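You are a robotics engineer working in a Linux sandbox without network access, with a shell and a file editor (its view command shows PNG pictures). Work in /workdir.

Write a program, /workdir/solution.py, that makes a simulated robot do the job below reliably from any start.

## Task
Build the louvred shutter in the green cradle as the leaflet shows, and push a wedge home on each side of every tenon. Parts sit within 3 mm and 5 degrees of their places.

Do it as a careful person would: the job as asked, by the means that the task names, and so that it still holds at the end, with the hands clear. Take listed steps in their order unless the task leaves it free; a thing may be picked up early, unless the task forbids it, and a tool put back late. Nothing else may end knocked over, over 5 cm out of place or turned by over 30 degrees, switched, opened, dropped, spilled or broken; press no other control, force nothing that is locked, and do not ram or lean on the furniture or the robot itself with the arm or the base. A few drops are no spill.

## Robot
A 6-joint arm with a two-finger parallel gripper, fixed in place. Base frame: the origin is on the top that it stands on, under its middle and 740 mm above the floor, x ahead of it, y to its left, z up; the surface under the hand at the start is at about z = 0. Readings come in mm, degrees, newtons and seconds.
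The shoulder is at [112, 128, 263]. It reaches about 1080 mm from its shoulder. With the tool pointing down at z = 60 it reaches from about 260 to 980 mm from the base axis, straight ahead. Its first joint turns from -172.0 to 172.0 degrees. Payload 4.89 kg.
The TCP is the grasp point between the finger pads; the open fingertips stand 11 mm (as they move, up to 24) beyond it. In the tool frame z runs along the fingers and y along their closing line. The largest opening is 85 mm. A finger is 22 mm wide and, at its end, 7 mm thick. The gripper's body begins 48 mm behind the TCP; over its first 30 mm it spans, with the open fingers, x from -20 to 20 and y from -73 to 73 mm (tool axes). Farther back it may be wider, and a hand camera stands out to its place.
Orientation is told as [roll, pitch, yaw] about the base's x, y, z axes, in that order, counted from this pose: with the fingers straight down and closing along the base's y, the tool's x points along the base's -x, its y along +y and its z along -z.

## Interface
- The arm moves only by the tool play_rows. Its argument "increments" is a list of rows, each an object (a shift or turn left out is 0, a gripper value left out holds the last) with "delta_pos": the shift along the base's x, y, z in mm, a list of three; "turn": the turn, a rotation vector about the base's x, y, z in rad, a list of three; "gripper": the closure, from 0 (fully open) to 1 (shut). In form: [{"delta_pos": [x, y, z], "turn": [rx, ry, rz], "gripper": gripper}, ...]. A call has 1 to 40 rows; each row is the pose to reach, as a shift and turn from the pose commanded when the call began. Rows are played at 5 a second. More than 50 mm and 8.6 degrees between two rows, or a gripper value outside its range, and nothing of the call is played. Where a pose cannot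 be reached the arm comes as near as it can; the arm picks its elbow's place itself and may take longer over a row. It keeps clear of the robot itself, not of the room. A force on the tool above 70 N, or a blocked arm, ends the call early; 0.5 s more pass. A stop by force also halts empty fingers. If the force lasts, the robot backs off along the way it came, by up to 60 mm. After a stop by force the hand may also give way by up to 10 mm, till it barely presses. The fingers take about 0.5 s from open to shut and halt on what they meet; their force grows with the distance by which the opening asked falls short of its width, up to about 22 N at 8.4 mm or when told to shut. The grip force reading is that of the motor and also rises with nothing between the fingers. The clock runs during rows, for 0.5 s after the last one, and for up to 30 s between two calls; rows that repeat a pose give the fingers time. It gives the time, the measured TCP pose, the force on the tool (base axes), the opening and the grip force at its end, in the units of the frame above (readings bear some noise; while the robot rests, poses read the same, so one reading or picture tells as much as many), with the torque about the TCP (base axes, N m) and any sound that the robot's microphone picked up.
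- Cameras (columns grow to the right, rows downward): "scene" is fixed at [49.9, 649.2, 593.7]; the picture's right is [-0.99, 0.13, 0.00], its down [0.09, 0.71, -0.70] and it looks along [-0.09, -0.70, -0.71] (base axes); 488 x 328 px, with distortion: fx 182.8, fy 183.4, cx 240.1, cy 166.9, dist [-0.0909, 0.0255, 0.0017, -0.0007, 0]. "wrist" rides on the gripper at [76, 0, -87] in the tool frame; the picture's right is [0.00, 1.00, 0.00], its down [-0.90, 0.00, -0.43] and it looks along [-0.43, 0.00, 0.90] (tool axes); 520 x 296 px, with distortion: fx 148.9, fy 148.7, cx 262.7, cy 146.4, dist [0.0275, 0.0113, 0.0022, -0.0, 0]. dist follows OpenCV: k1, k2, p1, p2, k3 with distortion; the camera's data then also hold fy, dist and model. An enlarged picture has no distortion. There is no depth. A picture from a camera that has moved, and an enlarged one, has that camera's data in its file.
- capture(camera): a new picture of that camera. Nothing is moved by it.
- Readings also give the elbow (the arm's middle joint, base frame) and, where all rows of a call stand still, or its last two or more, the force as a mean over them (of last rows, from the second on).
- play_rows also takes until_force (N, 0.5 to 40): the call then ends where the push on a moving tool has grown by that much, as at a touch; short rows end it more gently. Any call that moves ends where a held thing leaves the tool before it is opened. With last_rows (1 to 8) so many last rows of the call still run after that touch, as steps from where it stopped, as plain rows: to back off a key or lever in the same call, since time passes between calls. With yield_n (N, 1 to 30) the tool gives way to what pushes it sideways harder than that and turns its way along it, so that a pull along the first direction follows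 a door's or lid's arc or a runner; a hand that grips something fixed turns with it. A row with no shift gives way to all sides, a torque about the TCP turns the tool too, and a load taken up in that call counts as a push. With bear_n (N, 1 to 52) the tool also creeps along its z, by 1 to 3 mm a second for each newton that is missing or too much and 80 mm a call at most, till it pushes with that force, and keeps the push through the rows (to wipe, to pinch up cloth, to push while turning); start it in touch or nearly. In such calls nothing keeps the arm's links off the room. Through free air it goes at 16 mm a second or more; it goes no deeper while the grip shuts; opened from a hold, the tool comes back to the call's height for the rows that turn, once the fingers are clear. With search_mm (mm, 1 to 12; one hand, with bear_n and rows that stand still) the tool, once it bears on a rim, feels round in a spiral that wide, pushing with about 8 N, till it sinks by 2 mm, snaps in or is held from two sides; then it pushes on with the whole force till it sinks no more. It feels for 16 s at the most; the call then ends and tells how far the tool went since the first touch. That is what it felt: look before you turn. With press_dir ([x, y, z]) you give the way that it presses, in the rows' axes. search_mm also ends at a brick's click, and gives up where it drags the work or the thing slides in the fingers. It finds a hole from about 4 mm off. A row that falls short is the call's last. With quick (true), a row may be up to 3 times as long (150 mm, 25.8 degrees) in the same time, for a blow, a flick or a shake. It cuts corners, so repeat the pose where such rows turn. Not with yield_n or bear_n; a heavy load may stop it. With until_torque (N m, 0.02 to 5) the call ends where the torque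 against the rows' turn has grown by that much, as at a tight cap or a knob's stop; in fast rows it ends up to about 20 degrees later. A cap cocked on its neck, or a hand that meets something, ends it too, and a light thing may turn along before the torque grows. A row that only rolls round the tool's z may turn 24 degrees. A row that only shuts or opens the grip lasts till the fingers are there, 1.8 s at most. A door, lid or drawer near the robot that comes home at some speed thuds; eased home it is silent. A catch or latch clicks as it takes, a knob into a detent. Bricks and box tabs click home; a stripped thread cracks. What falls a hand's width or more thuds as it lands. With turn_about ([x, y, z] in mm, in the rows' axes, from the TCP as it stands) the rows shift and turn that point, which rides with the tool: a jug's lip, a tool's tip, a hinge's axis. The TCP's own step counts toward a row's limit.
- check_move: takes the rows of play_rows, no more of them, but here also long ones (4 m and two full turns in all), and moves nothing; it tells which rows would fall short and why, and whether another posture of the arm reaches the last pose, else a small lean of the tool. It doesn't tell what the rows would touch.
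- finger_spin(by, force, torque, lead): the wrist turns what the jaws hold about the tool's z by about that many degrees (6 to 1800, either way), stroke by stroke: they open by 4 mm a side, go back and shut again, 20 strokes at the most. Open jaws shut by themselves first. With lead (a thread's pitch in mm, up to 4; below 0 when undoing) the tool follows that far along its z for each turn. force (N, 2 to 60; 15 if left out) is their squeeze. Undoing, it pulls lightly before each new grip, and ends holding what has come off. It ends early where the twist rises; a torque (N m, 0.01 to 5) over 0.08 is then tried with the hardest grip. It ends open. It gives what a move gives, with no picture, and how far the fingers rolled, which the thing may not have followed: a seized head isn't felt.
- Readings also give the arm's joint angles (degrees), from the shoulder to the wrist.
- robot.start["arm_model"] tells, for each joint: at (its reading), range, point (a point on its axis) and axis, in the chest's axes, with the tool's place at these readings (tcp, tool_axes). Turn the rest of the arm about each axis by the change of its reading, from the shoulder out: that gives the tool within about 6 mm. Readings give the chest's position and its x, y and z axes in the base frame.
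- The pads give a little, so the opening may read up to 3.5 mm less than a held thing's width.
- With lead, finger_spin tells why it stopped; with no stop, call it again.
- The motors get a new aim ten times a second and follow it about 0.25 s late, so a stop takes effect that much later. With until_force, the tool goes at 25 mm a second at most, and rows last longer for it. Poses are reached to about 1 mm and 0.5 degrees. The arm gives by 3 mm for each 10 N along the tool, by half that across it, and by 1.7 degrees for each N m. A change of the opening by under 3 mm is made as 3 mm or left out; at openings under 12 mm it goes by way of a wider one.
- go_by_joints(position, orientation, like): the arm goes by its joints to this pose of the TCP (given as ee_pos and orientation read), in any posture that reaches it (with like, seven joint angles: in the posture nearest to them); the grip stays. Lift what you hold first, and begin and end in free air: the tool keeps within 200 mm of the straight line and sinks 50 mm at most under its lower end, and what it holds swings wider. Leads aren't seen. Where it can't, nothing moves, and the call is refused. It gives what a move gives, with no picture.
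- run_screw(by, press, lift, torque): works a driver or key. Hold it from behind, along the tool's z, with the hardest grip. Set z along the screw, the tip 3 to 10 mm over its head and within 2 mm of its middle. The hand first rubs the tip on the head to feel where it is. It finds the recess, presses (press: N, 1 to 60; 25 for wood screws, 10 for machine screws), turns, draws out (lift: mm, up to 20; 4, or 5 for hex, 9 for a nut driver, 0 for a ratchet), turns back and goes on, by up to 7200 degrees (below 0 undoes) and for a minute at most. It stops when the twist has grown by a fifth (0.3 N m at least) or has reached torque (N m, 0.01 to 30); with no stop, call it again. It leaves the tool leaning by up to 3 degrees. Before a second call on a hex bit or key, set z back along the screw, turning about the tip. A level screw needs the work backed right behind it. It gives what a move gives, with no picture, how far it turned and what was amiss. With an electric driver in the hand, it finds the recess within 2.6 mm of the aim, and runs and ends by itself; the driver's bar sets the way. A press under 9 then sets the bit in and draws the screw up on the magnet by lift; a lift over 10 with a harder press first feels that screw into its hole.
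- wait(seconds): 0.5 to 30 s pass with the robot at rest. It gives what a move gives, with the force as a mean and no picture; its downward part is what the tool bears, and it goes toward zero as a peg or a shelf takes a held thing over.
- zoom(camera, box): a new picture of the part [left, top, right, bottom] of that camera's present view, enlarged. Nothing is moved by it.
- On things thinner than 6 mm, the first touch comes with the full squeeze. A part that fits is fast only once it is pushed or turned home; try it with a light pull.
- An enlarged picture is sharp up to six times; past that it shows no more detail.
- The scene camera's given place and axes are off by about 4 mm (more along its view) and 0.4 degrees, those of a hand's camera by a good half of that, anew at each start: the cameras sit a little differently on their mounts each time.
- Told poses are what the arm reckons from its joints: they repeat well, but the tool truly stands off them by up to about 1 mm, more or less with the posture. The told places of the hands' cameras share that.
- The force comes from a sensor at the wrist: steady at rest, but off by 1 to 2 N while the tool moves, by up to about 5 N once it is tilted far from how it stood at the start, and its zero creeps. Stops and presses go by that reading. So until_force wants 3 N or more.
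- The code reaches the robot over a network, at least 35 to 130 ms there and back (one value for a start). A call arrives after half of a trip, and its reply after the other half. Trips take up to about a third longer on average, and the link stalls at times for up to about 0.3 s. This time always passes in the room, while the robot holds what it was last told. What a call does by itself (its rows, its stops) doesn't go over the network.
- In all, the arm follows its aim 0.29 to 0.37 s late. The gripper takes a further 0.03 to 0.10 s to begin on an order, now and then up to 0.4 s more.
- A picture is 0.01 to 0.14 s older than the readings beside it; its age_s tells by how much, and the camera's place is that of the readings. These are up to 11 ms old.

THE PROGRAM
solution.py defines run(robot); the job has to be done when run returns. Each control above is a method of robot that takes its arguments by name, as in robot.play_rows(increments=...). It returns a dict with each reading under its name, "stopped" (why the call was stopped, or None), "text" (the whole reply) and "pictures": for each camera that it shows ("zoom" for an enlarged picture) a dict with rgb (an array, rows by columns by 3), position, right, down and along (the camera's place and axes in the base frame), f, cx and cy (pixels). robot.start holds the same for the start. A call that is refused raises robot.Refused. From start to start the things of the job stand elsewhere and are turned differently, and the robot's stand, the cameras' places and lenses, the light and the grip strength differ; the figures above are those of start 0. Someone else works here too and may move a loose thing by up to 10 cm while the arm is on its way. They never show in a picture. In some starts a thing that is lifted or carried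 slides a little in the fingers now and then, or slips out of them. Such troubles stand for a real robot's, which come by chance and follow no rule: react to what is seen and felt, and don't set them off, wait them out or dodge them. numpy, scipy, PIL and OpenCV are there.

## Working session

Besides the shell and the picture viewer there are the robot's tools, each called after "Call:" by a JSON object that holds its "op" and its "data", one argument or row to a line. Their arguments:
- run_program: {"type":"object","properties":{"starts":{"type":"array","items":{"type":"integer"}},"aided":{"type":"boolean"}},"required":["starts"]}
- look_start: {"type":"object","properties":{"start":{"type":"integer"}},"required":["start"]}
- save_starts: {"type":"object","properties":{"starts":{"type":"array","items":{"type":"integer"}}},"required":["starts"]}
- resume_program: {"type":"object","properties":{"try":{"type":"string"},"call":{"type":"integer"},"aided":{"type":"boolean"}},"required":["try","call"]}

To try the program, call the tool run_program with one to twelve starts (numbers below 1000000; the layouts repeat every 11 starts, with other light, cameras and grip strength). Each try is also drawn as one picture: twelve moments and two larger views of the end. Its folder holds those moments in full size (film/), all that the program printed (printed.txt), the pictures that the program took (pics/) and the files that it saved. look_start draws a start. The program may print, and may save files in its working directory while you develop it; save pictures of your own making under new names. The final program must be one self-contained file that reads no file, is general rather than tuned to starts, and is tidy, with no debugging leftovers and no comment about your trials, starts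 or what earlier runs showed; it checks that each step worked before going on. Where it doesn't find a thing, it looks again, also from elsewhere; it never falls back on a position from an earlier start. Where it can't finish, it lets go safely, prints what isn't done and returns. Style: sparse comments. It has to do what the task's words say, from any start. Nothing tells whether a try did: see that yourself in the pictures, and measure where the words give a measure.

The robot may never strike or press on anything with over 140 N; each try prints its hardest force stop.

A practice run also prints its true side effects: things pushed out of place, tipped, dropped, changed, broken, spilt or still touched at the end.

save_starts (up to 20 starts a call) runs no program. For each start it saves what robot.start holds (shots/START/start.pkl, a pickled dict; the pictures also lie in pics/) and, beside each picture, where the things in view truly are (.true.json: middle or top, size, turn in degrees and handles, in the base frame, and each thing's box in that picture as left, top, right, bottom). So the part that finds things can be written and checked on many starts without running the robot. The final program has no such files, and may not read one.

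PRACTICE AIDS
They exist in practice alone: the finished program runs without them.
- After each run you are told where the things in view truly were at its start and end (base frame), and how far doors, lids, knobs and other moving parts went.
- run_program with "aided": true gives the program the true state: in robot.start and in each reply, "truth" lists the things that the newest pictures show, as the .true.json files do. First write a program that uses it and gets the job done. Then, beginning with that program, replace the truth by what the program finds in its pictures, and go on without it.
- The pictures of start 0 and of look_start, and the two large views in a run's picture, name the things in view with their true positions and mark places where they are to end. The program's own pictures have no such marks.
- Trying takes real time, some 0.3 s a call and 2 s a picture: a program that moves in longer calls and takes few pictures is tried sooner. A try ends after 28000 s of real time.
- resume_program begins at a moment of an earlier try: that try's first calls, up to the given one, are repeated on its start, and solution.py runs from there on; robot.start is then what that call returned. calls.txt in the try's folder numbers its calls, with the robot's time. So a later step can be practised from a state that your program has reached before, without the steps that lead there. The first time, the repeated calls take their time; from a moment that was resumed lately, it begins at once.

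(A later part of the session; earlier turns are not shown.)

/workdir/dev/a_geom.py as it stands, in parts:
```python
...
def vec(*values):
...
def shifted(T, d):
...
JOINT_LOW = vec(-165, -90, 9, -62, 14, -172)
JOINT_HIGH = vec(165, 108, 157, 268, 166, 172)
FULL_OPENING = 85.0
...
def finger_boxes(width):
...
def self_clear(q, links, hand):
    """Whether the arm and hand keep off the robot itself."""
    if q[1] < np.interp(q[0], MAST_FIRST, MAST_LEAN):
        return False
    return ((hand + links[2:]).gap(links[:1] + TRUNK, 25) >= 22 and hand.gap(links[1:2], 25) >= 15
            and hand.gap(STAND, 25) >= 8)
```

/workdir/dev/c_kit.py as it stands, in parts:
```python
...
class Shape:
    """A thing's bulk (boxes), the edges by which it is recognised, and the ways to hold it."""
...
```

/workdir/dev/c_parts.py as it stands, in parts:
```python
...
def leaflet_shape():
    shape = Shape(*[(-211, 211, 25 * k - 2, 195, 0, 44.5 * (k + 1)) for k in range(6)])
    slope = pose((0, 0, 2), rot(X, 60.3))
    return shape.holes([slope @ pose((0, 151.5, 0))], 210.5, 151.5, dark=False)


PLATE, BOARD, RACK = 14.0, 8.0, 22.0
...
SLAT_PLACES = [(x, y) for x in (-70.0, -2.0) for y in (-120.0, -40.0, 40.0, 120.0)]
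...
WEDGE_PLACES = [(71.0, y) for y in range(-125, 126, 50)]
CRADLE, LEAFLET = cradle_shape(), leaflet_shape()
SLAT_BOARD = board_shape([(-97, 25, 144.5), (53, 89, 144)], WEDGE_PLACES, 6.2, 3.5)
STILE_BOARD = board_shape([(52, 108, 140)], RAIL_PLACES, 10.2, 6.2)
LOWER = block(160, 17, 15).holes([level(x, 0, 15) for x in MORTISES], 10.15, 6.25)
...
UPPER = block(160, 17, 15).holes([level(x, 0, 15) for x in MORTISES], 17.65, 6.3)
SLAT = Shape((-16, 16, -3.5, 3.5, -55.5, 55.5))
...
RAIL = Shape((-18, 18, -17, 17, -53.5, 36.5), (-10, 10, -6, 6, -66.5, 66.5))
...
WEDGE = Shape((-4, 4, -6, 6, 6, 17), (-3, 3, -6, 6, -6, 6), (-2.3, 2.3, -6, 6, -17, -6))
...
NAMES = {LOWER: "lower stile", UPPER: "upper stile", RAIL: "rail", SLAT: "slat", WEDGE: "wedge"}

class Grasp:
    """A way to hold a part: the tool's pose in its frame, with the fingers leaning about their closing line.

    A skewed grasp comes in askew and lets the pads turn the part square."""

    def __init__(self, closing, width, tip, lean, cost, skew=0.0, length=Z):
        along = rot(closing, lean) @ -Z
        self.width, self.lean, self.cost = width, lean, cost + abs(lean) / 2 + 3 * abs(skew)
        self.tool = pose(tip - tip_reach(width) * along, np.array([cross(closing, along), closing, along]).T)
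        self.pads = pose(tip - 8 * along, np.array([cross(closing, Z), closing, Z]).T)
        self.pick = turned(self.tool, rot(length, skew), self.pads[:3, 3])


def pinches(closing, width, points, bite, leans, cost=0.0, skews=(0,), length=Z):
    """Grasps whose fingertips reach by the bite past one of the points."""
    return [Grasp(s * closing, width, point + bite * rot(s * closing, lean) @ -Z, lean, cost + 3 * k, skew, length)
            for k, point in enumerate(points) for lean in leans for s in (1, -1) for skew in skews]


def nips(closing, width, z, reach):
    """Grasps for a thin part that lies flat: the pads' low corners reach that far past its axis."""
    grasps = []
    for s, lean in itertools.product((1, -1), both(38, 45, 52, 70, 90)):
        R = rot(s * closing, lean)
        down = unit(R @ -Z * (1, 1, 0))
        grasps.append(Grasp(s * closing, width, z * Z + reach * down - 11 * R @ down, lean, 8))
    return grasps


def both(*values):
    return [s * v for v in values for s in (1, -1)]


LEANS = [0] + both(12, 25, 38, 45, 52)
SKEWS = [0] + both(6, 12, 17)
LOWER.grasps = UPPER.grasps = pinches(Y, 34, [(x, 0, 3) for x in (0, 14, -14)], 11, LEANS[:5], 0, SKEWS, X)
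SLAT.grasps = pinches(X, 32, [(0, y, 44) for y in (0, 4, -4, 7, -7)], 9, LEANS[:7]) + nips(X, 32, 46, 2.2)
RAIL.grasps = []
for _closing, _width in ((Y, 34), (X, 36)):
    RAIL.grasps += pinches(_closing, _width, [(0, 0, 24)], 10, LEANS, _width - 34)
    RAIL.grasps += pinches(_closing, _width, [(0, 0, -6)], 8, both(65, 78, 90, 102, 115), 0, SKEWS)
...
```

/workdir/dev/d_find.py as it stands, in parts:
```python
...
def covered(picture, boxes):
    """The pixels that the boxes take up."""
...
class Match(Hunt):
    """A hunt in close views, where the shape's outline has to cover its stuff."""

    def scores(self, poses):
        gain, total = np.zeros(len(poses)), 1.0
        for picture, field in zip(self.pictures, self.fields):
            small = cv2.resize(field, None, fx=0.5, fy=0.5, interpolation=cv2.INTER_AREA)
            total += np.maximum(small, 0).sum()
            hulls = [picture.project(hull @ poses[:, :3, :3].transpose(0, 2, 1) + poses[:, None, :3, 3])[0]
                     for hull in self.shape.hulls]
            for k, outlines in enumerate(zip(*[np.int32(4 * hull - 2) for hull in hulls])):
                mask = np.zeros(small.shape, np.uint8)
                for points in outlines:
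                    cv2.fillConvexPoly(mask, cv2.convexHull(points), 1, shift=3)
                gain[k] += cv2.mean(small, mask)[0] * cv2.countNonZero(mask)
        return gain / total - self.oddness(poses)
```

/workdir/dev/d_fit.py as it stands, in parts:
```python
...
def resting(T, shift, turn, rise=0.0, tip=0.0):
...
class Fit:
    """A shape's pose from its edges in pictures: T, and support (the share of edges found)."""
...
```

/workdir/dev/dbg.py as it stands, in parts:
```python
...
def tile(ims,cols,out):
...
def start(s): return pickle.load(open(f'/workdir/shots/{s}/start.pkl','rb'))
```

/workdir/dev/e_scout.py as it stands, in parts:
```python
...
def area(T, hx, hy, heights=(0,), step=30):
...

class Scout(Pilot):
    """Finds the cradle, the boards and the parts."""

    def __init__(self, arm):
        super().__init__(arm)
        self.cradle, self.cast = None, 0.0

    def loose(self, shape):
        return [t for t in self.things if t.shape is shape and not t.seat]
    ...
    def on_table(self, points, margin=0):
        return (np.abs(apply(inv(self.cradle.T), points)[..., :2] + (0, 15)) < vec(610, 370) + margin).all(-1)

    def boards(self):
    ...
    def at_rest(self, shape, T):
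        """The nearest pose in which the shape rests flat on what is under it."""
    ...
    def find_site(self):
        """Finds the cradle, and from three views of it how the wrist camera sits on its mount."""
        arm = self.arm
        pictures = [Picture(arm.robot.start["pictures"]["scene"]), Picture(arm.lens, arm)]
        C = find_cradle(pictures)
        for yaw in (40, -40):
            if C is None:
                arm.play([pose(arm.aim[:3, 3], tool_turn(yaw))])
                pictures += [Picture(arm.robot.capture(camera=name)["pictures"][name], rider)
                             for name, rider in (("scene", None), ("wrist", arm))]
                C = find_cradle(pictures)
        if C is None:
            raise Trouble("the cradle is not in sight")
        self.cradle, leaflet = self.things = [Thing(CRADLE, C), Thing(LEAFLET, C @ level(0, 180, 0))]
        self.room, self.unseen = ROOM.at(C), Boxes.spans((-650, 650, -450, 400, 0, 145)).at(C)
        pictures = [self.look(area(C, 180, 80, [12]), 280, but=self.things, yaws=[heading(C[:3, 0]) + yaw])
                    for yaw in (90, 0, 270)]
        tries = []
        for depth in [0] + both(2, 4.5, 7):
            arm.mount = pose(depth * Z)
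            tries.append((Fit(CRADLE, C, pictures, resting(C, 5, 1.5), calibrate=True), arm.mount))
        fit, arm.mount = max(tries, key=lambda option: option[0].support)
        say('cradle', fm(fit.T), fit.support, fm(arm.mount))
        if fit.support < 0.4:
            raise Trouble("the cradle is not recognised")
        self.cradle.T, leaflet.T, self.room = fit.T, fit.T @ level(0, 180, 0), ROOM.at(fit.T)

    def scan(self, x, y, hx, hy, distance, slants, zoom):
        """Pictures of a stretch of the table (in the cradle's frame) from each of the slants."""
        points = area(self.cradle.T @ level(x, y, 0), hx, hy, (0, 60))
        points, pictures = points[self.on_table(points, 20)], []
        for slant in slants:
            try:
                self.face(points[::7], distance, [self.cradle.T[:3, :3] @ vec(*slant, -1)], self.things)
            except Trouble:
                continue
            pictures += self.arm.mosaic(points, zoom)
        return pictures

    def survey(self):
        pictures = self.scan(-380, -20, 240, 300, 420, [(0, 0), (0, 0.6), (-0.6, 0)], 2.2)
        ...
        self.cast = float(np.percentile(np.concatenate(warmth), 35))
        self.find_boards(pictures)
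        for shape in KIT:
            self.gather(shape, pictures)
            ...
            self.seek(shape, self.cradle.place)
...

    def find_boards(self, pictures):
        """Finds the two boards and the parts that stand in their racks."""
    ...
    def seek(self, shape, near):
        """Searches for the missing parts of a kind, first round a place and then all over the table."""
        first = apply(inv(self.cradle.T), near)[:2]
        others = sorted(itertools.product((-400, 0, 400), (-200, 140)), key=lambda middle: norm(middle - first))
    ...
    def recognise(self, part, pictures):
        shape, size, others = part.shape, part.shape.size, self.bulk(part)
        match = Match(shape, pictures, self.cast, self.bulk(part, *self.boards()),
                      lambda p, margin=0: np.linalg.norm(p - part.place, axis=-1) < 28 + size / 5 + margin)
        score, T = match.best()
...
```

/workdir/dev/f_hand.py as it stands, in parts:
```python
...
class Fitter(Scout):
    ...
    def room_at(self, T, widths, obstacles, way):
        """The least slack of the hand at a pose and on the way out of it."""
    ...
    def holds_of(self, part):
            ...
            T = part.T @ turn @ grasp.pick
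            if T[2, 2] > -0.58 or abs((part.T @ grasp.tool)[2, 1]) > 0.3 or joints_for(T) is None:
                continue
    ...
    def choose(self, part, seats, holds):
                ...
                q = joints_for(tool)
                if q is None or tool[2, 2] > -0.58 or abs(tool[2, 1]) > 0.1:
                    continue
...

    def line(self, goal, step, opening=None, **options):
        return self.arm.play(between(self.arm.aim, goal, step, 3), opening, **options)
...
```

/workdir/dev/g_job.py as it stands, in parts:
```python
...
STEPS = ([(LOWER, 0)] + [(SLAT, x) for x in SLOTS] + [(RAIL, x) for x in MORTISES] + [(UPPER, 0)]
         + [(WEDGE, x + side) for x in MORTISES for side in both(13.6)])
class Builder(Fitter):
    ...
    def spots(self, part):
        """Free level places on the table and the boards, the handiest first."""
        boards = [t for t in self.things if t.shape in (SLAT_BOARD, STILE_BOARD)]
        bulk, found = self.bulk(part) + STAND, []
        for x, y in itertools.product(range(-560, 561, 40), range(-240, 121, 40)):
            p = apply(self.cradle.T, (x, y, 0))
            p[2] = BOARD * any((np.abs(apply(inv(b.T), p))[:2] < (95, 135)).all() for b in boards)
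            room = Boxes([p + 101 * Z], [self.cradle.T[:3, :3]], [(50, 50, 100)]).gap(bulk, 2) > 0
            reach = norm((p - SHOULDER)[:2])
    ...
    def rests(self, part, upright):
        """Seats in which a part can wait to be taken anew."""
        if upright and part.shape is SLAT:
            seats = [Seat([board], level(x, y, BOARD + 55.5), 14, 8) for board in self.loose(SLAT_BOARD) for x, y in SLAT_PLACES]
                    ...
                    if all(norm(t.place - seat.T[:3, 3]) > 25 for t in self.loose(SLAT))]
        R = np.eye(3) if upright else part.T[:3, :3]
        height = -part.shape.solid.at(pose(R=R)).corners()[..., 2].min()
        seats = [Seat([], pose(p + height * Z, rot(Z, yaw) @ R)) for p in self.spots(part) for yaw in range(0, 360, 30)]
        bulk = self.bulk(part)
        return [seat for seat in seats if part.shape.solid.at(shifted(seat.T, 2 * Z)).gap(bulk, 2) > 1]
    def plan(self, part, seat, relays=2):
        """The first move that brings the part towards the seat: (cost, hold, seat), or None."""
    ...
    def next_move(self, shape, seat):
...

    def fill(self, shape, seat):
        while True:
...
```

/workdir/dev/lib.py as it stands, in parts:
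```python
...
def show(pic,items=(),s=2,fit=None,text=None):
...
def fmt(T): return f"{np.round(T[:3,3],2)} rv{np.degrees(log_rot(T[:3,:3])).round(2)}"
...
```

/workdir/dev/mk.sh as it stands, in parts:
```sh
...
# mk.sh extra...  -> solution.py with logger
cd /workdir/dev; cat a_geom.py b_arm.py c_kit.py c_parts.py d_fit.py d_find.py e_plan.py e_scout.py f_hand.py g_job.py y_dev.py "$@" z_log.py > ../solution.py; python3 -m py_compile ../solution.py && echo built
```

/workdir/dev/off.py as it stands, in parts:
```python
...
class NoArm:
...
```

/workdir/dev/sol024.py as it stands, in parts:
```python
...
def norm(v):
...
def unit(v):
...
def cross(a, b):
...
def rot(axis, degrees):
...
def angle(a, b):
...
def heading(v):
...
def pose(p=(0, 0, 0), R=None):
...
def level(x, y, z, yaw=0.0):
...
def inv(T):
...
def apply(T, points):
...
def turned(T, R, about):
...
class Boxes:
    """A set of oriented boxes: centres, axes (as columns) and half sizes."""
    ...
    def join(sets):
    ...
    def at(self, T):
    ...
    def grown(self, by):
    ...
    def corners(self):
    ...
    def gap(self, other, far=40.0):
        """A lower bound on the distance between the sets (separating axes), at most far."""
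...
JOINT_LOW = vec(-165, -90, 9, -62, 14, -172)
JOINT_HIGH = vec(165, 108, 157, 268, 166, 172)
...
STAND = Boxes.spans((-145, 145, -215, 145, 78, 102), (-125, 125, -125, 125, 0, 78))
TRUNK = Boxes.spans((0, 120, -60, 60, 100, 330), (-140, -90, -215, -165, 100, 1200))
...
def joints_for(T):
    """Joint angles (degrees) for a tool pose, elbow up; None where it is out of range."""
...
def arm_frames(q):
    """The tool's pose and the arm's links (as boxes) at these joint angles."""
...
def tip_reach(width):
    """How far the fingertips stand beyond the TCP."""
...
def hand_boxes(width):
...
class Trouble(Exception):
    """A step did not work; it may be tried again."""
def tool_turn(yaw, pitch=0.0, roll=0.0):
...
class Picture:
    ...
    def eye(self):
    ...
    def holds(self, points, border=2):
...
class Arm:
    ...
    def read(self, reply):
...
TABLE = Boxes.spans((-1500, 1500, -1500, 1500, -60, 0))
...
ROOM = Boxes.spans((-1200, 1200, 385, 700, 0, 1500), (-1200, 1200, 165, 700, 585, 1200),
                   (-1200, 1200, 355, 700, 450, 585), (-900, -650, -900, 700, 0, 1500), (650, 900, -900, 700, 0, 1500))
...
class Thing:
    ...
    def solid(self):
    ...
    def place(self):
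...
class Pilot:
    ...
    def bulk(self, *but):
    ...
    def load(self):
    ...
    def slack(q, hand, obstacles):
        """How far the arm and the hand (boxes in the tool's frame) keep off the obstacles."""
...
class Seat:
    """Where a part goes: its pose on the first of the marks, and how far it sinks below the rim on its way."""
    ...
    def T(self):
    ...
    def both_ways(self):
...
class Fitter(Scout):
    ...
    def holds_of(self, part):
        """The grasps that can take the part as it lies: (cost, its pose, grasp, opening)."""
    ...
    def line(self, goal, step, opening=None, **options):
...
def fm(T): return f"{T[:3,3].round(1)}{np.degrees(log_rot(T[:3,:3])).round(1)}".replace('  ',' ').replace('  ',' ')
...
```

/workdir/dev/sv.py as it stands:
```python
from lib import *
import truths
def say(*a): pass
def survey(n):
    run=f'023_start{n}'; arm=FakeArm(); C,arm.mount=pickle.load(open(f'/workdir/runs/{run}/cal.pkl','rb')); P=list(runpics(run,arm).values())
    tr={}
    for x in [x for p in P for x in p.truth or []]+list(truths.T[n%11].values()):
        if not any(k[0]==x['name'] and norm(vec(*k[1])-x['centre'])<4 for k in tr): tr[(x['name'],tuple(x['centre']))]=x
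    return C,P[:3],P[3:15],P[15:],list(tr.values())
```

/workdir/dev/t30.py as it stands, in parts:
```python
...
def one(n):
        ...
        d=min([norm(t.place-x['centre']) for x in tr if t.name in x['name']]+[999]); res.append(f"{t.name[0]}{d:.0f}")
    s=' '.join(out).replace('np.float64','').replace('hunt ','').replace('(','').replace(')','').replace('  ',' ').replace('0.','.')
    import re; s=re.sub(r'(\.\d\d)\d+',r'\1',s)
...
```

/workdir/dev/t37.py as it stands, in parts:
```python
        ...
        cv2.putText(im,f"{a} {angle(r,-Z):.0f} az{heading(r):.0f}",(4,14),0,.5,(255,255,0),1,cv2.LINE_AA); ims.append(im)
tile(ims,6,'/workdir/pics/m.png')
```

```bash
cd /workdir/dev; python3 - <<'E'
s=open('c_parts.py').read()
old=s[s.index("class Grasp:"):]
new='''class Grasp:
    """A way to hold a part: the tool's pose in its frame, with the fingers leaning about their closing line.

    A skewed grasp comes in askew, for parts at the end of the arm's reach."""

    def __init__(self, closing, width, tip, lean, cost, skew=0.0, length=Z, up=Z):
        along = rot(closing, lean) @ -up
        self.width, self.skew, self.cost = width, skew, cost + abs(lean) / 2 + 3 * abs(skew)
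        self.tool = pose(tip - tip_reach(width) * along, np.array([cross(closing, along), closing, along]).T)
        self.pads = pose(tip - 8 * along, np.array([cross(closing, up), closing, up]).T)
        self.pick = turned(self.tool, rot(length, skew), self.pads[:3, 3])
        self.lean = lean


def pinches(closing, width, points, bite, leans, cost=0.0, skews=(0,), length=Z):
    """Grasps whose fingertips reach by the bite past one of the points."""
    return [Grasp(s * closing, width, point + bite * rot(s * closing, lean) @ -Z, lean, cost + 3 * k, skew, length)
            for k, point in enumerate(points) for lean in leans for s in (1, -1) for skew in skews]


def nips(closing, width, heights, reach):
    """Grasps for a thin part that lies flat: the pads' low corners reach that far past its axis."""
    grasps = []
    for z, s, lean in itertools.product(heights, (1, -1), both(38, 45, 52, 70, 90, 110, 130)):
        R = rot(s * closing, lean)
        down = unit(R @ -Z * (1, 1, 0))
        corner = 11 * np.sign(90 - abs(lean)) * R @ down
        grasps.append(Grasp(s * closing, width, z * Z + reach * down - corner, lean, 8 + heights[0] - z))
    return grasps


def spans(width, up, reach):
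    """Grasps from end to end, to take a lying part out of a narrow place."""
    return [Grasp(s * Z, width, side * cross(Z, up) - t * reach * up, 0, 60 + 2 * abs(side), up=t * up)
            for s in (1, -1) for t in (1, -1) for side in [0] + both(3, 5.5, 8)]


def both(*values):
    return [s * v for v in values for s in (1, -1)]


LEANS = [0] + both(12, 25, 38, 45, 52)
SKEWS = [0] + both(6, 12, 17)
LOWER.grasps = UPPER.grasps = pinches(Y, 34, [(x, 0, 3) for x in (0, 14, -14)], 11, LEANS[:5], 0, SKEWS, X)
SLAT.grasps = pinches(X, 32, [(0, y, 44) for y in (0, 4, -4, 7, -7)], 9, LEANS[:7]) + nips(X, 32, (46, 20), 2.2)
for _closing, _width in ((Y, 34), (X, 36)):
    RAIL.grasps += pinches(_closing, _width, [(0, 0, 24)], 10, LEANS, _width - 34)
    RAIL.grasps += pinches(_closing, _width, [(0, 0, -6)], 8, both(65, 78, 90, 102, 115, 130), 0, SKEWS)
WEDGE.grasps = (pinches(Y, 11.6, [(0, 0, 11)], 4, LEANS) + pinches(X, 8.6, [(0, 0, 11)], 4, LEANS, 25)
                + nips(Y, 11.6, (12, 9), 3.0) + nips(X, 8.6, (12,), 4.5) + spans(34, X, 2.2) + spans(34, Y, 4))


'''
s=s.replace(old,new)
open('c_parts.py','w').write(s)
s=open('g_job.py').read()
old=s[s.index("        if upright and part.shape is SLAT:"):s.index("        R = np.eye(3) if upright")]
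new='''        if upright and part.shape in (SLAT, WEDGE):
            places, height = (SLAT_PLACES, 55.5) if part.shape is SLAT else (WEDGE_PLACES, 20)
            seats = [Seat([board], level(x, y, BOARD + height), 14 if part.shape is SLAT else 11, 8 * (part.shape is SLAT))
                     for board in self.loose(SLAT_BOARD) for x, y in places]
            return [way for seat in seats for way in seat.both_ways()
                    if all(norm(t.place - seat.T[:3, 3]) > 25 for t in self.loose(part.shape))]
'''
s=s.replace(old,new)
s=s.replace('''        R = np.eye(3) if upright else part.T[:3, :3]
        height = -part.shape.solid.at(pose(R=R)).corners()[..., 2].min()
        seats = [Seat([], pose(p + height * Z, rot(Z, yaw) @ R)) for p in self.spots(part) for yaw in range(0, 360, 30)]
''','''        R = np.eye(3) if upright else part.T[:3, :3]
        seats = [Seat([], self.at_rest(part.shape, pose(p, rot(Z, yaw) @ R)))
                 for p in self.spots(part) for yaw in range(0, 360, 30)]
''')
s=s.replace('''        boards = [t for t in self.things if t.shape in (SLAT_BOARD, STILE_BOARD)]
''','').replace('''            p[2] = BOARD * any((np.abs(apply(inv(b.T), p))[:2] < (95, 135)).all() for b in boards)
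''','')
open('g_job.py','w').write(s)
E
cat > t18.py <<'E'
from off import *
import time,lib
from multiprocessing import Pool
WS=pickle.load(open('worlds.pkl','rb'))
def make(n):
    p=Builder(NoArm()); p.things=[Thing(globals()[a],T) for a,T in WS[n]]; p.cradle=p.things[0]; p.room=ROOM.at(p.cradle.T); return p
def one(n):
    p=make(n); out=[]; t0=time.time()
    for step,(shape,_) in enumerate(STEPS):
        seat=p.seat(step)
        if not p.loose(shape): continue
        for k in range(4):
            try: part,hold,target=p.next_move(shape,seat)
            except Trouble: out.append('FAIL '+str([(t.name,t.place.round().tolist(),len(p.holds_of(t))) for t in p.loose(shape)])); part=p.loose(shape)[0]; break
            g=hold[2]
            if shape is not SLAT or hold[0]>20: out.append(f"{part.name[0]}{g.lean}"+(f's{g.skew}' if g.skew else '')+('x' if g.width in(8.6,36) or g.width==34 and shape is WEDGE else '')+f"/{hold[0]:.0f}"+('' if target.base is seat.base else '>rack' if target.base else '>R'))
            part.T=target.T
            if target.base is seat.base: break
        part.seat=seat; part.T=seat.T; p.done.append(part)
    return f"{n} {' '.join(out)} {time.time()-t0:.0f}s"
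if __name__=='__main__':
    for l in Pool(2).map(one,[int(a) for a in sys.argv[1:]] or range(11),1): print(l)
E
OMP_NUM_THREADS=1 python3 t18.py
```

```text
0 l0/0 r25/12 r12/6 r0/0 u0/0 w25/12 w25/12 w0/0 w0/0 w0/0 w0/0 14s
1 l0/1 r0/0 r12/6 r-102s-6/72>R r-38/24 u12/6 w38x/27 w0/4 w0/0 w0/0 w0/0 FAIL [('wedge', [241.0, -182.0, 3.0], 0)] 9s
2 l0/0 r-12/6 r12/6 r0/0 u0/0 w25/12 w25/12 w0/0 w0/0 w0/0 w110/74>R w52/45>rack w0/0 15s
3 l0/0 r25/12 r12/6 FAIL [('rail', [337.0, 461.0, 18.0], 0)] u0/0 w-12/6 w12/6 w0/0 w0/0 w0/0 12s
4 l0/3 r0/0 r12/6 r-115x/58>R r-38x/29>R r0/0 u12/6 w-25/26 w-25/12 w0/0 w0/0 10s
5 l-12/8 r-38/19 r12/6 r0/0 u0/0 w12x/31 w12/6 w0/0 w0/0 w0/0 w0/0 14s
6 l0/0 r0/0 r12/6 r0/0 u12/6 w-25/12 w-12/6 w0/0 w0/0 w0/0 FAIL [('wedge', [264.0, -88.0, 11.0], 0)] 8s
7 l0/9 r0/0 r12/6 r-102x/51>R r-38x/29>R r0/0 u0s-6/20 w-45x/58 w38/19 w0/0 w0/0 w0/0 w0/0 11s
8 l-12/15 r-38/19 r-38/19 r-90x/45>R r45x/33>R r0/0 u0/0 w12/6 w12/6 w0/0 w0/0 w70/54>R w45/42 FAIL [('wedge', [567.0, 93.0, 3.0], 0)] 17s
9 l0/0 r-38/19 r12/6 r0/0 u0/0 w0/9 w0/0 w0/0 w0/0 w0/0 13s
10 l0/0 r0/0 r12/6 r0/0 u0/0 w-12/6 w12/6 w0/0 w0/0 w0/0 FAIL [('wedge', [580.0, -158.0, 3.0], 0)] 10s
```

```bash
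cd /workdir/dev; cat > t39.py <<'E'
from t18 import *
ims=[]
for n,xy in ((1,(241,-182)),(3,(337,461)),(6,(264,-88)),(8,(567,93)),(10,(580,-158)),(2,(632,98))):
    p=make(n); part=min(p.things[4:],key=lambda t:norm(t.place[:2]-xy)); p.things=[t for t in p.things if t.shape is not SLAT and (t.shape is not LOWER)]
    k=1.2 if part.shape is RAIL else 3; im=np.full((330,330,3),255,np.uint8)
    for t in p.things+[None]:
        for c in (t.solid if t else STAND).corners():
            uv=np.int32((c[:,:2]-part.place[:2])*(k,-k)+165); cv2.polylines(im,[cv2.convexHull(uv)],True,(255,0,0) if t is part else (0,0,255) if not t else (0,0,0),1)
    cv2.circle(im,tuple(np.int32((apply(part.T,(0,0,part.shape.size))[:2]-part.place[:2])*(k,-k)+165).tolist()),3,(255,0,0),-1)
    cv2.putText(im,str(n),(4,14),0,.5,(0,120,0),1); ims.append(im); res=[]
    for g in part.shape.grasps:
        T=part.T@g.pick
        if T[2,2]>-.42 or abs((part.T@g.tool)[2,1])>.3: continue
        q=joints_for(T)
        if q is None: continue
        ok=p.slack(q,hand_boxes(g.width+9),Boxes())>0
        gaps=[(round(min(hand_boxes(w).at(T).gap(b,20) for w in(g.width,g.width+9)),1),nm) for nm,b in [(str(t.name or k),t.solid) for k,t in enumerate(p.things) if t is not part]+[('table',TABLE),('room',p.room)]]
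        res.append((min(gaps),g.lean,g.width,ok))
    print(n,round(part.place[2],1),round(angle(part.T[:3,2],Z)),sorted(res,reverse=True)[:7])
tile(ims,6,'/workdir/pics/m.png')
E
python3 t39.py | tr -d "'" | sed 's/np.float64//g'
```

```text
1 3.5 86 [((1.3, table), 52, 11.6, False), ((1.3, table), -38, 11.6, False), ((1.3, table), -45, 11.6, False), ((1.3, table), -52, 11.6, False), ((1.1, table), 52, 11.6, False), ((1.1, table), 45, 11.6, False), ((1.1, table), -38, 11.6, False)]
3 18.0 90 [((-18.1, 1), 115, 34, True), ((-18.1, 1), -115, 34, True), ((-18.5, 1), 102, 34, True), ((-18.5, 1), -102, 34, True), ((-19.0, 1), 115, 34, True), ((-19.0, 1), -115, 34, True), ((-19.3, 1), 102, 34, True)]
6 10.9 86 [((-11.0, 2), 130, 11.6, True), ((-11.1, 2), 130, 11.6, True), ((-11.2, 2), 110, 11.6, True), ((-11.2, 2), -110, 11.6, True), ((-11.4, 2), 110, 11.6, True), ((-11.4, 2), -110, 11.6, True)]
8 2.6 88 [((-5.3, 1), 0, 34, True), ((-5.3, 1), 0, 34, True), ((-5.3, 1), 0, 34, True), ((-5.3, 1), 0, 34, True), ((-7.4, 1), 0, 34, True), ((-8.3, 1), 0, 34, True), ((-9.1, 1), 0, 34, True)]
10 3.3 86 [((-9.6, 1), 0, 34, True), ((-9.6, 1), 0, 34, True), ((-12.1, 1), 0, 34, True), ((-12.1, 1), 0, 34, True), ((-14.6, 1), 0, 34, True), ((-14.6, 1), 0, 34, True), ((-14.6, 1), -90, 11.6, True)]
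2 8.8 102 [((1.8, table), 130, 11.6, True), ((1.8, table), 110, 11.6, True), ((1.8, table), -110, 11.6, True), ((1.8, table), -130, 11.6, True), ((1.7, 1), 70, 11.6, True), ((1.7, 1), -70, 11.6, False), ((1.2, table), 130, 11.6, True)]
```

View /workdir/pics/m.png

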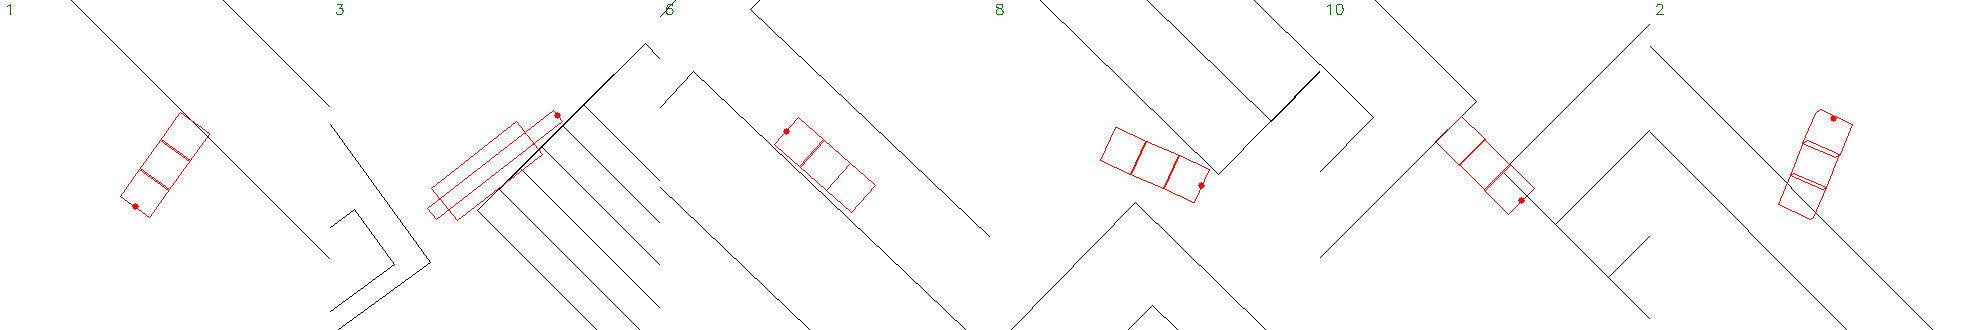

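```bash
cd /workdir/dev; cat > t40.py <<'E'
from t18 import *
from sv import survey
print([(j['range']) for j in start(0)['arm_model']['joints']] if 'joints' in start(0)['arm_model'] else start(0)['arm_model'].keys())
ims=[]
for n in range(11):
    C=WS[n][0][1]
    tr=[(x['name'][:12],apply(inv(C),x['centre']).round().tolist(),x['size'],round((x['yaw']-heading(C[:3,0]))%360)) for x in truths.T[n].values() if not any(k in x['name'] for k in('stile','slat','rail','wedge'))]
    C,cal,W,S,_=survey(n+11); L=C@level(0,180,0); f=Fit(LEAFLET,L,W+S+cal,resting(L,12,2),Boxes.join(t.solid for t in make(n).things[2:]))
    print(n,tr,fmt(inv(C)@f.T),round(f.support,2))
    if n in(3,10): ims+=[show(p,[(LEAFLET,f.T)],1) for p in sorted(W+S,key=lambda p:-p.holds(apply(L,[(s*211,y,0) for s in(1,-1) for y in(0,50,100)])).sum()*p.f)[:3]]
tile(ims,3,'/workdir/pics/m.png')
E
python3 t40.py | tr -d "'"
```

```text
dict_keys([at, range, point, axis, slides, tcp, tool_axes])
0 [(louvred shut, [1.0, 280.0, 133.0], [420.0, 193.0, 265.0], 360)] [ -0.26 183.17   0.  ] rv[0.   0.   0.14] 0.85
1 [] [  1.05 183.04   0.  ] rv[ 0.    0.   -0.42] 0.83
2 [] [ -0.27 183.16   0.  ] rv[0.  0.  0.5] 0.84
3 [(louvred shut, [-0.0, 280.0, 133.0], [420.0, 193.0, 265.0], 0)] [ -0.58 183.     0.  ] rv[0.   0.   0.25] 0.86
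4 [] [ -1.2  180.39   0.  ] rv[0.   0.   0.16] 0.81
5 [] [5.0000e-02 1.8395e+02 0.0000e+00] rv[0.   0.   0.01] 0.85
6 [] [ 20.42 180.35   0.  ] rv[0.   0.   2.54] 0.34
7 [] [  4.59 178.43   0.  ] rv[ 0.    0.   -0.98] 0.85
8 [] [-10.66 184.83   0.  ] rv[0.   0.   0.32] 0.84
9 [] [ -6.38 182.4    0.  ] rv[ 0.    0.   -0.56] 0.84
10 [] [-28.08 166.09   0.  ] rv[0.   0.   2.45] 0.84
```

View /workdir/pics/m.png

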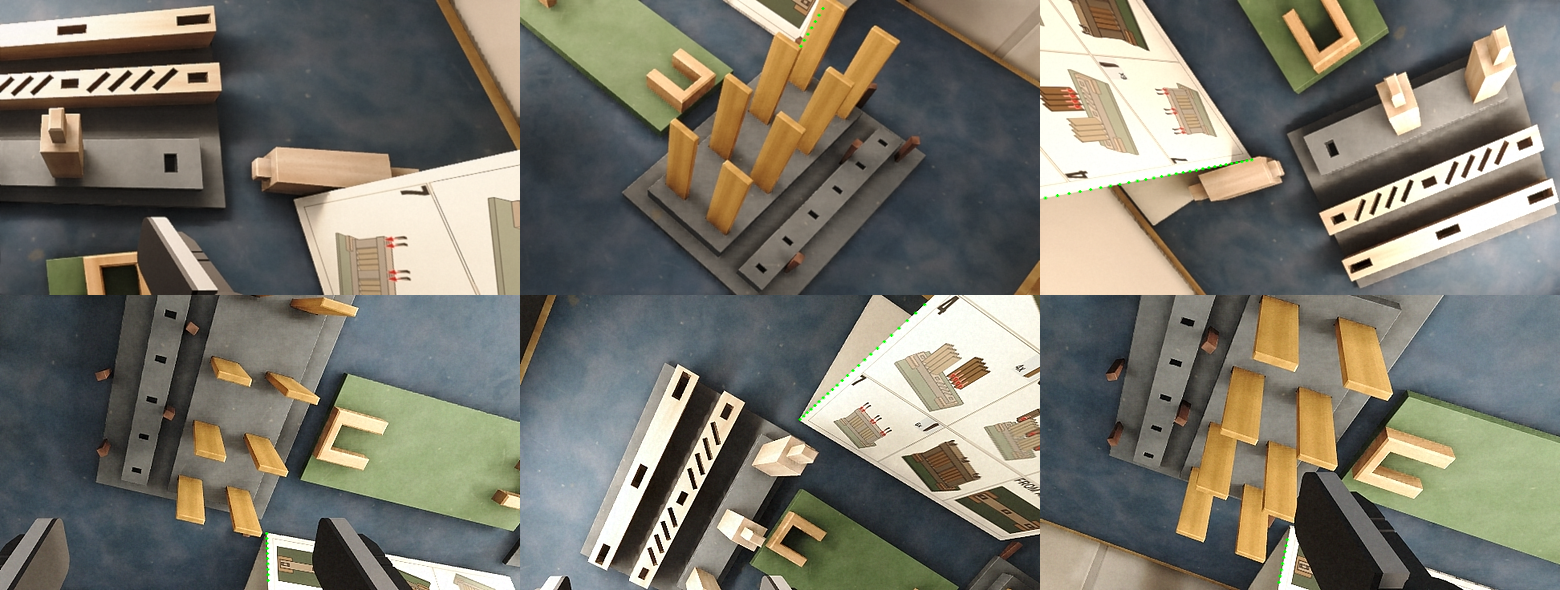

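```bash
cd /workdir/dev; python3 - <<'E'
s=open('c_parts.py').read()
s=s.replace('''    shape = Shape(*[(-211, 211, 25 * k - 2, 195, 0, 44.5 * (k + 1)) for k in range(6)])
    slope = pose((0, 0, 2), rot(X, 60.3))
''','''    shape = Shape(*[(-211, 211, 25 * k, 195, 0, 44 * k) for k in range(1, 7)])
    slope = pose((0, 0, 2), rot(X, 60.3))
    shape.solid += Boxes.spans((-211, 211, -3, 305, -30, 0.5)).at(slope)
''')
s=s.replace('''def spans(width''','''def tenon_grasps(closing, width, shoulder):
    """Grasps by a tenon, with the fingers just clear of its shoulder."""
    out = np.sign(shoulder)
    return [Grasp(s * closing, width, (shoulder + out * (2 + 11 * np.sin(np.radians(abs(slant))))) * Z
                  + 5 * rot(s * closing, slant) @ -Z * out * (1, 1, 0), slant, 70, up=out * Z)
            for s in (1, -1) for slant in both(35, 50, 65, 90)]


def spans(width''')
s=s.replace('''WEDGE.grasps = (''','''for _shoulder in (-53.5, 36.5):
    RAIL.grasps += tenon_grasps(X, 20, _shoulder) + tenon_grasps(Y, 12, _shoulder)
WEDGE.grasps = (''')
open('c_parts.py','w').write(s)
s=open('e_scout.py').read()
s=s.replace('''        self.cradle, leaflet = self.things = [Thing(CRADLE, C), Thing(LEAFLET, C @ level(0, 180, 0))]
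        self.room, self.unseen = ROOM.at(C), Boxes.spans((-650, 650, -450, 400, 0, 145)).at(C)
''','''        self.cradle = Thing(CRADLE, C)
        self.things, self.room = [self.cradle], ROOM.at(C)
        self.unseen = Boxes.spans((-650, 650, -450, 400, 0, 145)).at(C) + LEAFLET.solid.grown(25).at(C @ BEHIND)
''')
s=s.replace("        self.cradle.T, leaflet.T, self.room = fit.T, fit.T @ level(0, 180, 0), ROOM.at(fit.T)\n","        self.cradle.T = fit.T\n")
s=s.replace('''        self.find_boards(pictures)
''','''        self.find_leaflet(pictures)
        self.find_boards(pictures)
''')
s=s.replace('''    def find_boards(self''','''    def find_leaflet(self, pictures):
        """Finds the leaflet's stand behind the cradle; the room's walls go by it."""
        guesses = [self.cradle.T @ BEHIND @ level(x, y, 0) for x in (0, 30, -30, 60, -60) for y in (0, 25, -25)]
        fits = []
        for T in guesses:
            fits.append(Fit(LEAFLET, T, pictures, resting(T, 12, 2)))
            if fits[-1].support > 0.7:
                break
        fit = max(fits, key=lambda fit: fit.support)
        say('leaflet', len(fits), round(fit.support, 2), fm(inv(self.cradle.T) @ fit.T))
        if fit.support < 0.5:
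            raise Trouble("the leaflet is not to be found")
        self.things.append(Thing(LEAFLET, fit.T))
        self.room = ROOM.at(fit.T @ inv(BEHIND))

    def find_boards(self''')
s=s.replace('''class Scout(Pilot):''','''BEHIND = level(0, 183, 0)


class Scout(Pilot):''')
open('e_scout.py','w').write(s)
E
cat > t41.py <<'E'
from t18 import *
from sv import survey
print(start(0)['arm_model']['range'])
lib.say=lambda *a:print(*a); lib.fm=fmt
for n in range(11):
    C,cal,W,S,_=survey(n+11); p=Scout(None); p.cradle=Thing(CRADLE,C); p.find_leaflet(W+S); WS[n][1]=('LEAFLET',p.things[0].T)
    if n==3:
        q=make(n); r=[t for t in q.things if t.shape is RAIL and t.place[2]<30][0]; q.cast=-.12; q.recognise(r,W); WS[n][q.things.index(r)]=('RAIL',r.T); print(fmt(inv(WS[n][1][1])@r.T))
pickle.dump(WS,open('worlds.pkl','wb'))
for n,xy in ((1,(241,-182)),(6,(264,-88))):
    p=make(n); part=min(p.things[4:],key=lambda t:norm(t.place[:2]-xy)); lib.JOINT_LOW[:]=-999; lib.JOINT_HIGH[:]=999
    for g in part.shape.grasps:
        T=part.T@g.pick
        if T[2,2]>-.42 or abs((part.T@g.tool)[2,1])>.3 or (n==6)!=(g.width==34) or g.cost-abs(g.lean)/2 not in(0,8,60): continue
        q=joints_for(T)
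        if q is not None:
            _,L=arm_frames(q); h=hand_boxes(g.width+9).at(T); print(n,g.lean,q.round(),[round(v) for v in ((h+L[2:]).gap(L[:1],40),(h+L[2:]).gap(TRUNK,40),h.gap(L[1:2],40),h.gap(STAND,40))])
        else: print(n,g.lean,None)
E
python3 t41.py
```

```text
[[-170.0, 170.0], [-95.0, 112.0], [0.0, 0.0], [2.0, 164.0], [-66.0, 273.0], [-170.0, 170.0], [-175.0, 175.0]]
leaflet 1 0.86 [ -0.28 183.86   0.  ] rv[ 0.    0.   -0.38]
leaflet 1 0.83 [  0.77 183.45   0.  ] rv[0.   0.   0.04]
leaflet 1 0.79 [  0.52 185.25   0.  ] rv[ 0.   0.  -0.1]
leaflet 1 0.82 [  0.42 184.9    0.  ] rv[ 0.    0.   -0.16]Traceback (most recent call last):
  File "/workdir/dev/t41.py", line 8, in <module>
    q=make(n); r=[t for t in q.things if t.shape is RAIL and t.place[2]<30][0]; q.cast=-.12; q.recognise(r,W); WS[n][q.things.index(r)]=('RAIL',r.T); print(fmt(inv(WS[n][1][1])@r.T))
                                                                                             ~~~~~~~~~~~^^^^^
  File "/workdir/dev/e_scout.py", line 214, in recognise
    raise Lost(part, "is not where it was seen")
lib.Lost: the rail is not where it was seen
```

```bash
cd /workdir/dev; python3 - <<'E'
s=open('d_find.py').read()
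s=s.replace('''    """A hunt in close views, where the shape's outline has to cover its stuff."""

''','''    """A hunt round one place, where the shape's outline has to cover its stuff."""

    def __init__(self, shape, pictures, cast, known, T):
        radius = 28 + shape.size / 5
        super().__init__(shape, pictures, cast, known,
                         lambda p, margin=0: np.linalg.norm(p - T[:3, 3], axis=-1) < radius + margin)
        for picture, field in zip(pictures, self.fields):
            field[(field > 0) & ~covered(picture, shape.solid.grown(radius).at(T))] = 0

''')
open('d_find.py','w').write(s)
s=open('e_scout.py').read()
s=s.replace('''self.bulk(part, *self.boards()),
                      lambda p, margin=0: np.linalg.norm(p - part.place, axis=-1) < 28 + size / 5 + margin)''','''self.bulk(part, *self.boards()), part.T)''')
open('e_scout.py','w').write(s)
E
python3 t41.py
```

```text
[[-170.0, 170.0], [-95.0, 112.0], [0.0, 0.0], [2.0, 164.0], [-66.0, 273.0], [-170.0, 170.0], [-175.0, 175.0]]
leaflet 1 0.86 [ -0.28 183.86   0.  ] rv[ 0.    0.   -0.38]
leaflet 1 0.83 [  0.77 183.45   0.  ] rv[0.   0.   0.04]
leaflet 1 0.79 [  0.52 185.25   0.  ] rv[ 0.   0.  -0.1]
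leaflet 1 0.82 [  0.42 184.9    0.  ] rv[ 0.    0.   -0.16]
inspect rail 0.84 ['0.73+0.82', '0.78+0.83', '0.64+0.82', '0.70+0.77', '0.59+0.75', '0.57+0.74', '0.54+0.77', '0.54+0.68'] [337.8  461.65  18.2 ] rv[-82.35  42.89 -49.49] tilt 89.0
[-228.1    30.43   18.2 ] rv[-89.01   7.62 -14.19]
leaflet 1 0.74 [ -1.4  184.48   0.  ] rv[0.  0.  0.7]
leaflet 1 0.83 [-1.1000e-01  1.8474e+02  0.0000e+00] rv[ 0.    0.   -0.03]
leaflet 4 0.81 [ 63.52 180.71   0.  ] rv[ 0.    0.   -1.37]
leaflet 1 0.82 [  5.11 179.52   0.  ] rv[ 0.    0.   -0.44]
leaflet 1 0.86 [-10.79 184.46   0.  ] rv[0.   0.   0.29]
leaflet 1 0.85 [ -6.06 182.4    0.  ] rv[ 0.    0.   -0.59]
leaflet 1 0.79 [-27.56 169.45   0.  ] rv[0.   0.   2.38]
1 25 [-105.   36.  136.  113.   72. -169.] [40, 39, 40, 7]
1 -25 [-105.   36.  136.  113.   72.   11.] [40, 39, 40, 7]
1 38 [-102.   28.  143.  126.   73. -164.] [40, 40, 40, -6]
1 -38 [-102.   28.  143.  126.   73.   16.] [40, 40, 40, -6]
1 45 [-101.   24.  147.  133.   74. -161.] [40, 40, 40, -6]
1 -45 [-101.   24.  147.  133.   74.   19.] [40, 40, 40, -6]
1 52 [ -98.   20.  151.  141.   75. -157.] [40, 40, 40, -6]
1 -52 [-98.  20. 151. 141.  75.  23.] [40, 40, 40, -6]
1 38 [-102.   26.  144.  124.   73. -164.] [40, 40, 40, -6]
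1 45 [-100.   22.  148.  132.   74. -160.] [40, 40, 40, -6]
1 52 [ -98.   19.  151.  139.   75. -156.] [40, 40, 40, -6]
1 70 [ -89.   15.  160.  162.   81. -145.] [22, 33, 40, 14]
1 90 [ -75.   24.  164.  191.   93. -130.] [-18, 1, 40, 28]
1 110 [ -57.   38.  163.  210.  112. -113.] [-12, -10, 40, 36]
1 130 [-38.  47. 158. 207. 134. -93.] [24, 20, 23, 40]
1 -38 [-102.   26.  144.  124.   73.   16.] [40, 40, 40, -6]
1 -45 [-100.   22.  148.  132.   74.   20.] [40, 40, 40, -6]
1 -52 [-98.  19. 151. 139.  75.  24.] [40, 40, 40, -6]
1 -70 [-89.  15. 160. 162.  81.  35.] [22, 33, 40, 14]
1 -90 [-75.  24. 164. 191.  93.  50.] [-18, 1, 40, 28]
1 -110 [-57.  38. 163. 210. 112.  67.] [-12, -10, 40, 36]
1 -130 [-38.  47. 158. 207. 134.  87.] [24, 20, 23, 40]
6 0 [ -59.   16.  167.  178.   91. -107.] [-30, -28, 40, 37]
6 0 [-59.  16. 167. 178.  91.  73.] [-30, -28, 40, 40]
```

```bash
cd /workdir/dev; python3 - <<'E'
s=open('a_geom.py').read()
s=s.replace("vec(165, 108, 157, 268, 166, 172)","vec(165, 108, 161, 268, 166, 172)").replace("TRUNK, 25) >= 22","TRUNK, 25) >= 20")
open('a_geom.py','w').write(s)
s=open('c_parts.py').read()
old=s[s.index("def nips("):s.index("def tenon_grasps")]
new='''def low_tip(closing, lean, up, down):
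    """Where the fingertips' middle is, from the corner of theirs that is farthest down."""
    edge = cross(closing, rot(closing, lean) @ up)
    return -11 * edge * np.sign(round(edge @ down, 6))


def nips(closing, width, heights, reach):
    """Grasps for a thin part that lies flat: the pads' low corners reach that far past its axis."""
    grasps = []
    for z, s, lean in itertools.product(heights, (1, -1), both(38, 45, 52, 62, 72, 90, 110, 130)):
        down = unit(rot(s * closing, lean) @ -Z * (1, 1, 0))
        tip = z * Z + reach * down + low_tip(s * closing, lean, Z, down)
        grasps.append(Grasp(s * closing, width, tip, lean, 8 + heights[0] - z))
    return grasps


'''
s=s.replace(old,new)
old=s[s.index("def spans("):s.index("def both(")]
new='''def spans(width, up, reach):
    """Grasps from end to end, to take a lying part out of a narrow place."""
    ways = [(0, side) for side in [0] + both(3, 5.5, 8)] + [(lean, 0) for lean in both(20, 35, 50)]
    return [Grasp(s * Z, width, side * cross(Z, up) - t * reach * up + low_tip(s * Z, lean, t * up, -t * up),
                  lean, 60 + 2 * abs(side), up=t * up) for s in (1, -1) for t in (1, -1) for lean, side in ways]


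'''
s=s.replace(old,new)
open('c_parts.py','w').write(s)
s=open('e_scout.py').read()
s=s.replace("self.cradle, self.cast = None, 0.0","self.cradle, self.site, self.cast = None, None, 0.0")
s=s.replace("apply(inv(self.cradle.T), points)[..., :2]","apply(inv(self.site), points)[..., :2]")
s=s.replace("self.things, self.room = [self.cradle], ROOM.at(C)","self.things, self.site, self.room = [self.cradle], C, ROOM.at(C)")
s=s.replace("LEAFLET.solid.grown(25).at(C @ BEHIND)","LEAFLET.solid.grown((75, 25, 25)).at(C @ BEHIND)")
s=s.replace("(in the cradle's frame) from each","from each").replace("area(self.cradle.T @ level(x, y, 0)","area(self.site @ level(x, y, 0)").replace("[self.cradle.T[:3, :3] @ vec(*slant, -1)]","[self.site[:3, :3] @ vec(*slant, -1)]")
s=s.replace("        self.room = ROOM.at(fit.T @ inv(BEHIND))\n","        self.site = fit.T @ inv(BEHIND)\n        self.room = ROOM.at(self.site)\n").replace("apply(inv(self.cradle.T), near)","apply(inv(self.site), near)")
s=s.replace("(0, 30, -30, 60, -60)","[0] + both(30, 60, 90)")
open('e_scout.py','w').write(s)
s=open('f_hand.py').read()
s=s.replace("if T[2, 2] > -0.58 or abs((part.T @ grasp.tool)","if T[2, 2] > -0.5 or abs((part.T @ grasp.tool)")
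s=s.replace("if q is None or tool[2, 2] > -0.58 or","if q is None or tool[2, 2] > -0.5 or")
s=s.replace('''    def line(self''','''    def shoves(self, part):
        """Ways to push a lying part along with the shut fingers: (cost, the tool's first pose, the shift)."""
        obstacles, fingers, found = self.obstacles(part), finger_boxes(0), []
        floor, bearing = part.solid.corners()[..., 2].min(), heading(part.T[:3, 2])
        for way, yaw, pitch, roll in itertools.product(*[range(0, 360, 90)] * 2, [0] + both(20, 35), [0] + both(18, 30)):
            d, R = rot(Z, bearing + way) @ X, tool_turn(bearing + yaw, pitch, roll)
            T = pose(part.place - tip_reach(0) * R[:, 2], R)
            T[2, 3] += floor + 1.5 - fingers.at(T).corners()[..., 2].min()
            if pitch and roll or joints_for(T) is None:
                continue
            while fingers.at(T).gap(part.solid, 3) < 2.5:
                T = shifted(T, -1.5 * d)
            for side in [0] + both(3, 6):
                first = shifted(T, side * cross(Z, d))
                if self.room_at(first, [0], obstacles, [0 * Z, 15 * Z, 40 * Z]) < 1:
                    continue
                for length in range(20, 121, 20):
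                    moved = part.shape.solid.at(shifted(part.T, length * d + 2 * Z))
                    if moved.gap(obstacles, 1) < 0.3 or self.room_at(first, [0], obstacles, [length * d]) < 1:
                        break
                    found.append((length / 4 + abs(pitch) + abs(roll) + 2 * abs(side), first, length * d))
                break
        return sorted(found, key=lambda shove: shove[0])

    def line(self''')
open('f_hand.py','w').write(s)
s=open('g_job.py').read()
s=s.replace('''    def fill(self''','''    def next_shove(self, shape, seat):
        """A push after which one of the parts can be taken: (part, the tool's first pose, the shift)."""
        for part in self.loose(shape):
            was, tried = part.T, []
            for _, first, shift in self.shoves(part) if abs(was[2, 2]) < 0.7 else []:
                if all(norm(shift - other) > 1 for other in tried):
                    tried.append(shift)
                    part.T = shifted(was, 0.8 * shift)
                    onward = self.plan(part, seat)
                    part.T = was
                    if onward:
                        return part, first, shift
        raise Trouble(f"no {NAMES[shape]} can be reached")

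    def fill(self''')
s=s.replace("p = apply(self.cradle.T, (x, y, 0))","p = apply(self.site, (x, y, 0))")
open('g_job.py','w').write(s)
s=open('t18.py').read()
s=s.replace("p.room=ROOM.at(p.cradle.T);","p.site=p.things[1].T@inv(BEHIND); p.room=ROOM.at(p.site);")
s=s.replace("            except Trouble: out.append('FAIL '","            except Trouble:\n              try: part,first,sh=p.next_shove(shape,seat); part.T=shifted(part.T,sh*.9); out.append(f'SHOVE{sh.round()}{angle(first[:3,2],-Z):.0f}'); continue\n              except Trouble: out.append('FAIL '").replace("for k in range(4):","for k in range(6):")
open('t18.py','w').write(s)
E
OMP_NUM_THREADS=1 python3 t18.py 1 3 6 8 10 2
```

```text
1 l0/1 r0/0 r12/6 r-102/55>R r-38/24 u12/6 w38x/27 w0/4 w0/0 w0/0 w0/0 FAIL [('wedge', [241.0, -182.0, 3.0], 0)] 10s
3 l0/0 r25/12 r12/6 r90/115>R r-35/88 u0/0 w-12/6 w12/6 w0/0 w0/0 w0/0 14s
6 l0/0 r0/0 r12/6 r0/0 u12/6 w-25/12 w0/0 w0/0 w0/0 w0/0 FAIL [('wedge', [264.0, -88.0, 11.0], 0)] 8s
8 l-12/15 r-38/19 r-38/19 r-90x/45>R r-38x/29>R r0/0 u0/0 w12/6 w12/6 w0/0 w0/0 w72/55>R w45/42 FAIL [('wedge', [567.0, 93.0, 3.0], 0)] 21s
10 l0/0 r0/0 r12/6 r0/0 u0/0 w-12/6 w12/6 w0/0 w0/0 w0/0 FAIL [('wedge', [580.0, -158.0, 3.0], 0)] 10s
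2 l0/0 r-12/6 r12/6 r0/0 u0/0 w25/12 w25/12 w0/0 w0/0 w0/0 w110/74>R w52/45>rack w0/0 15s
```

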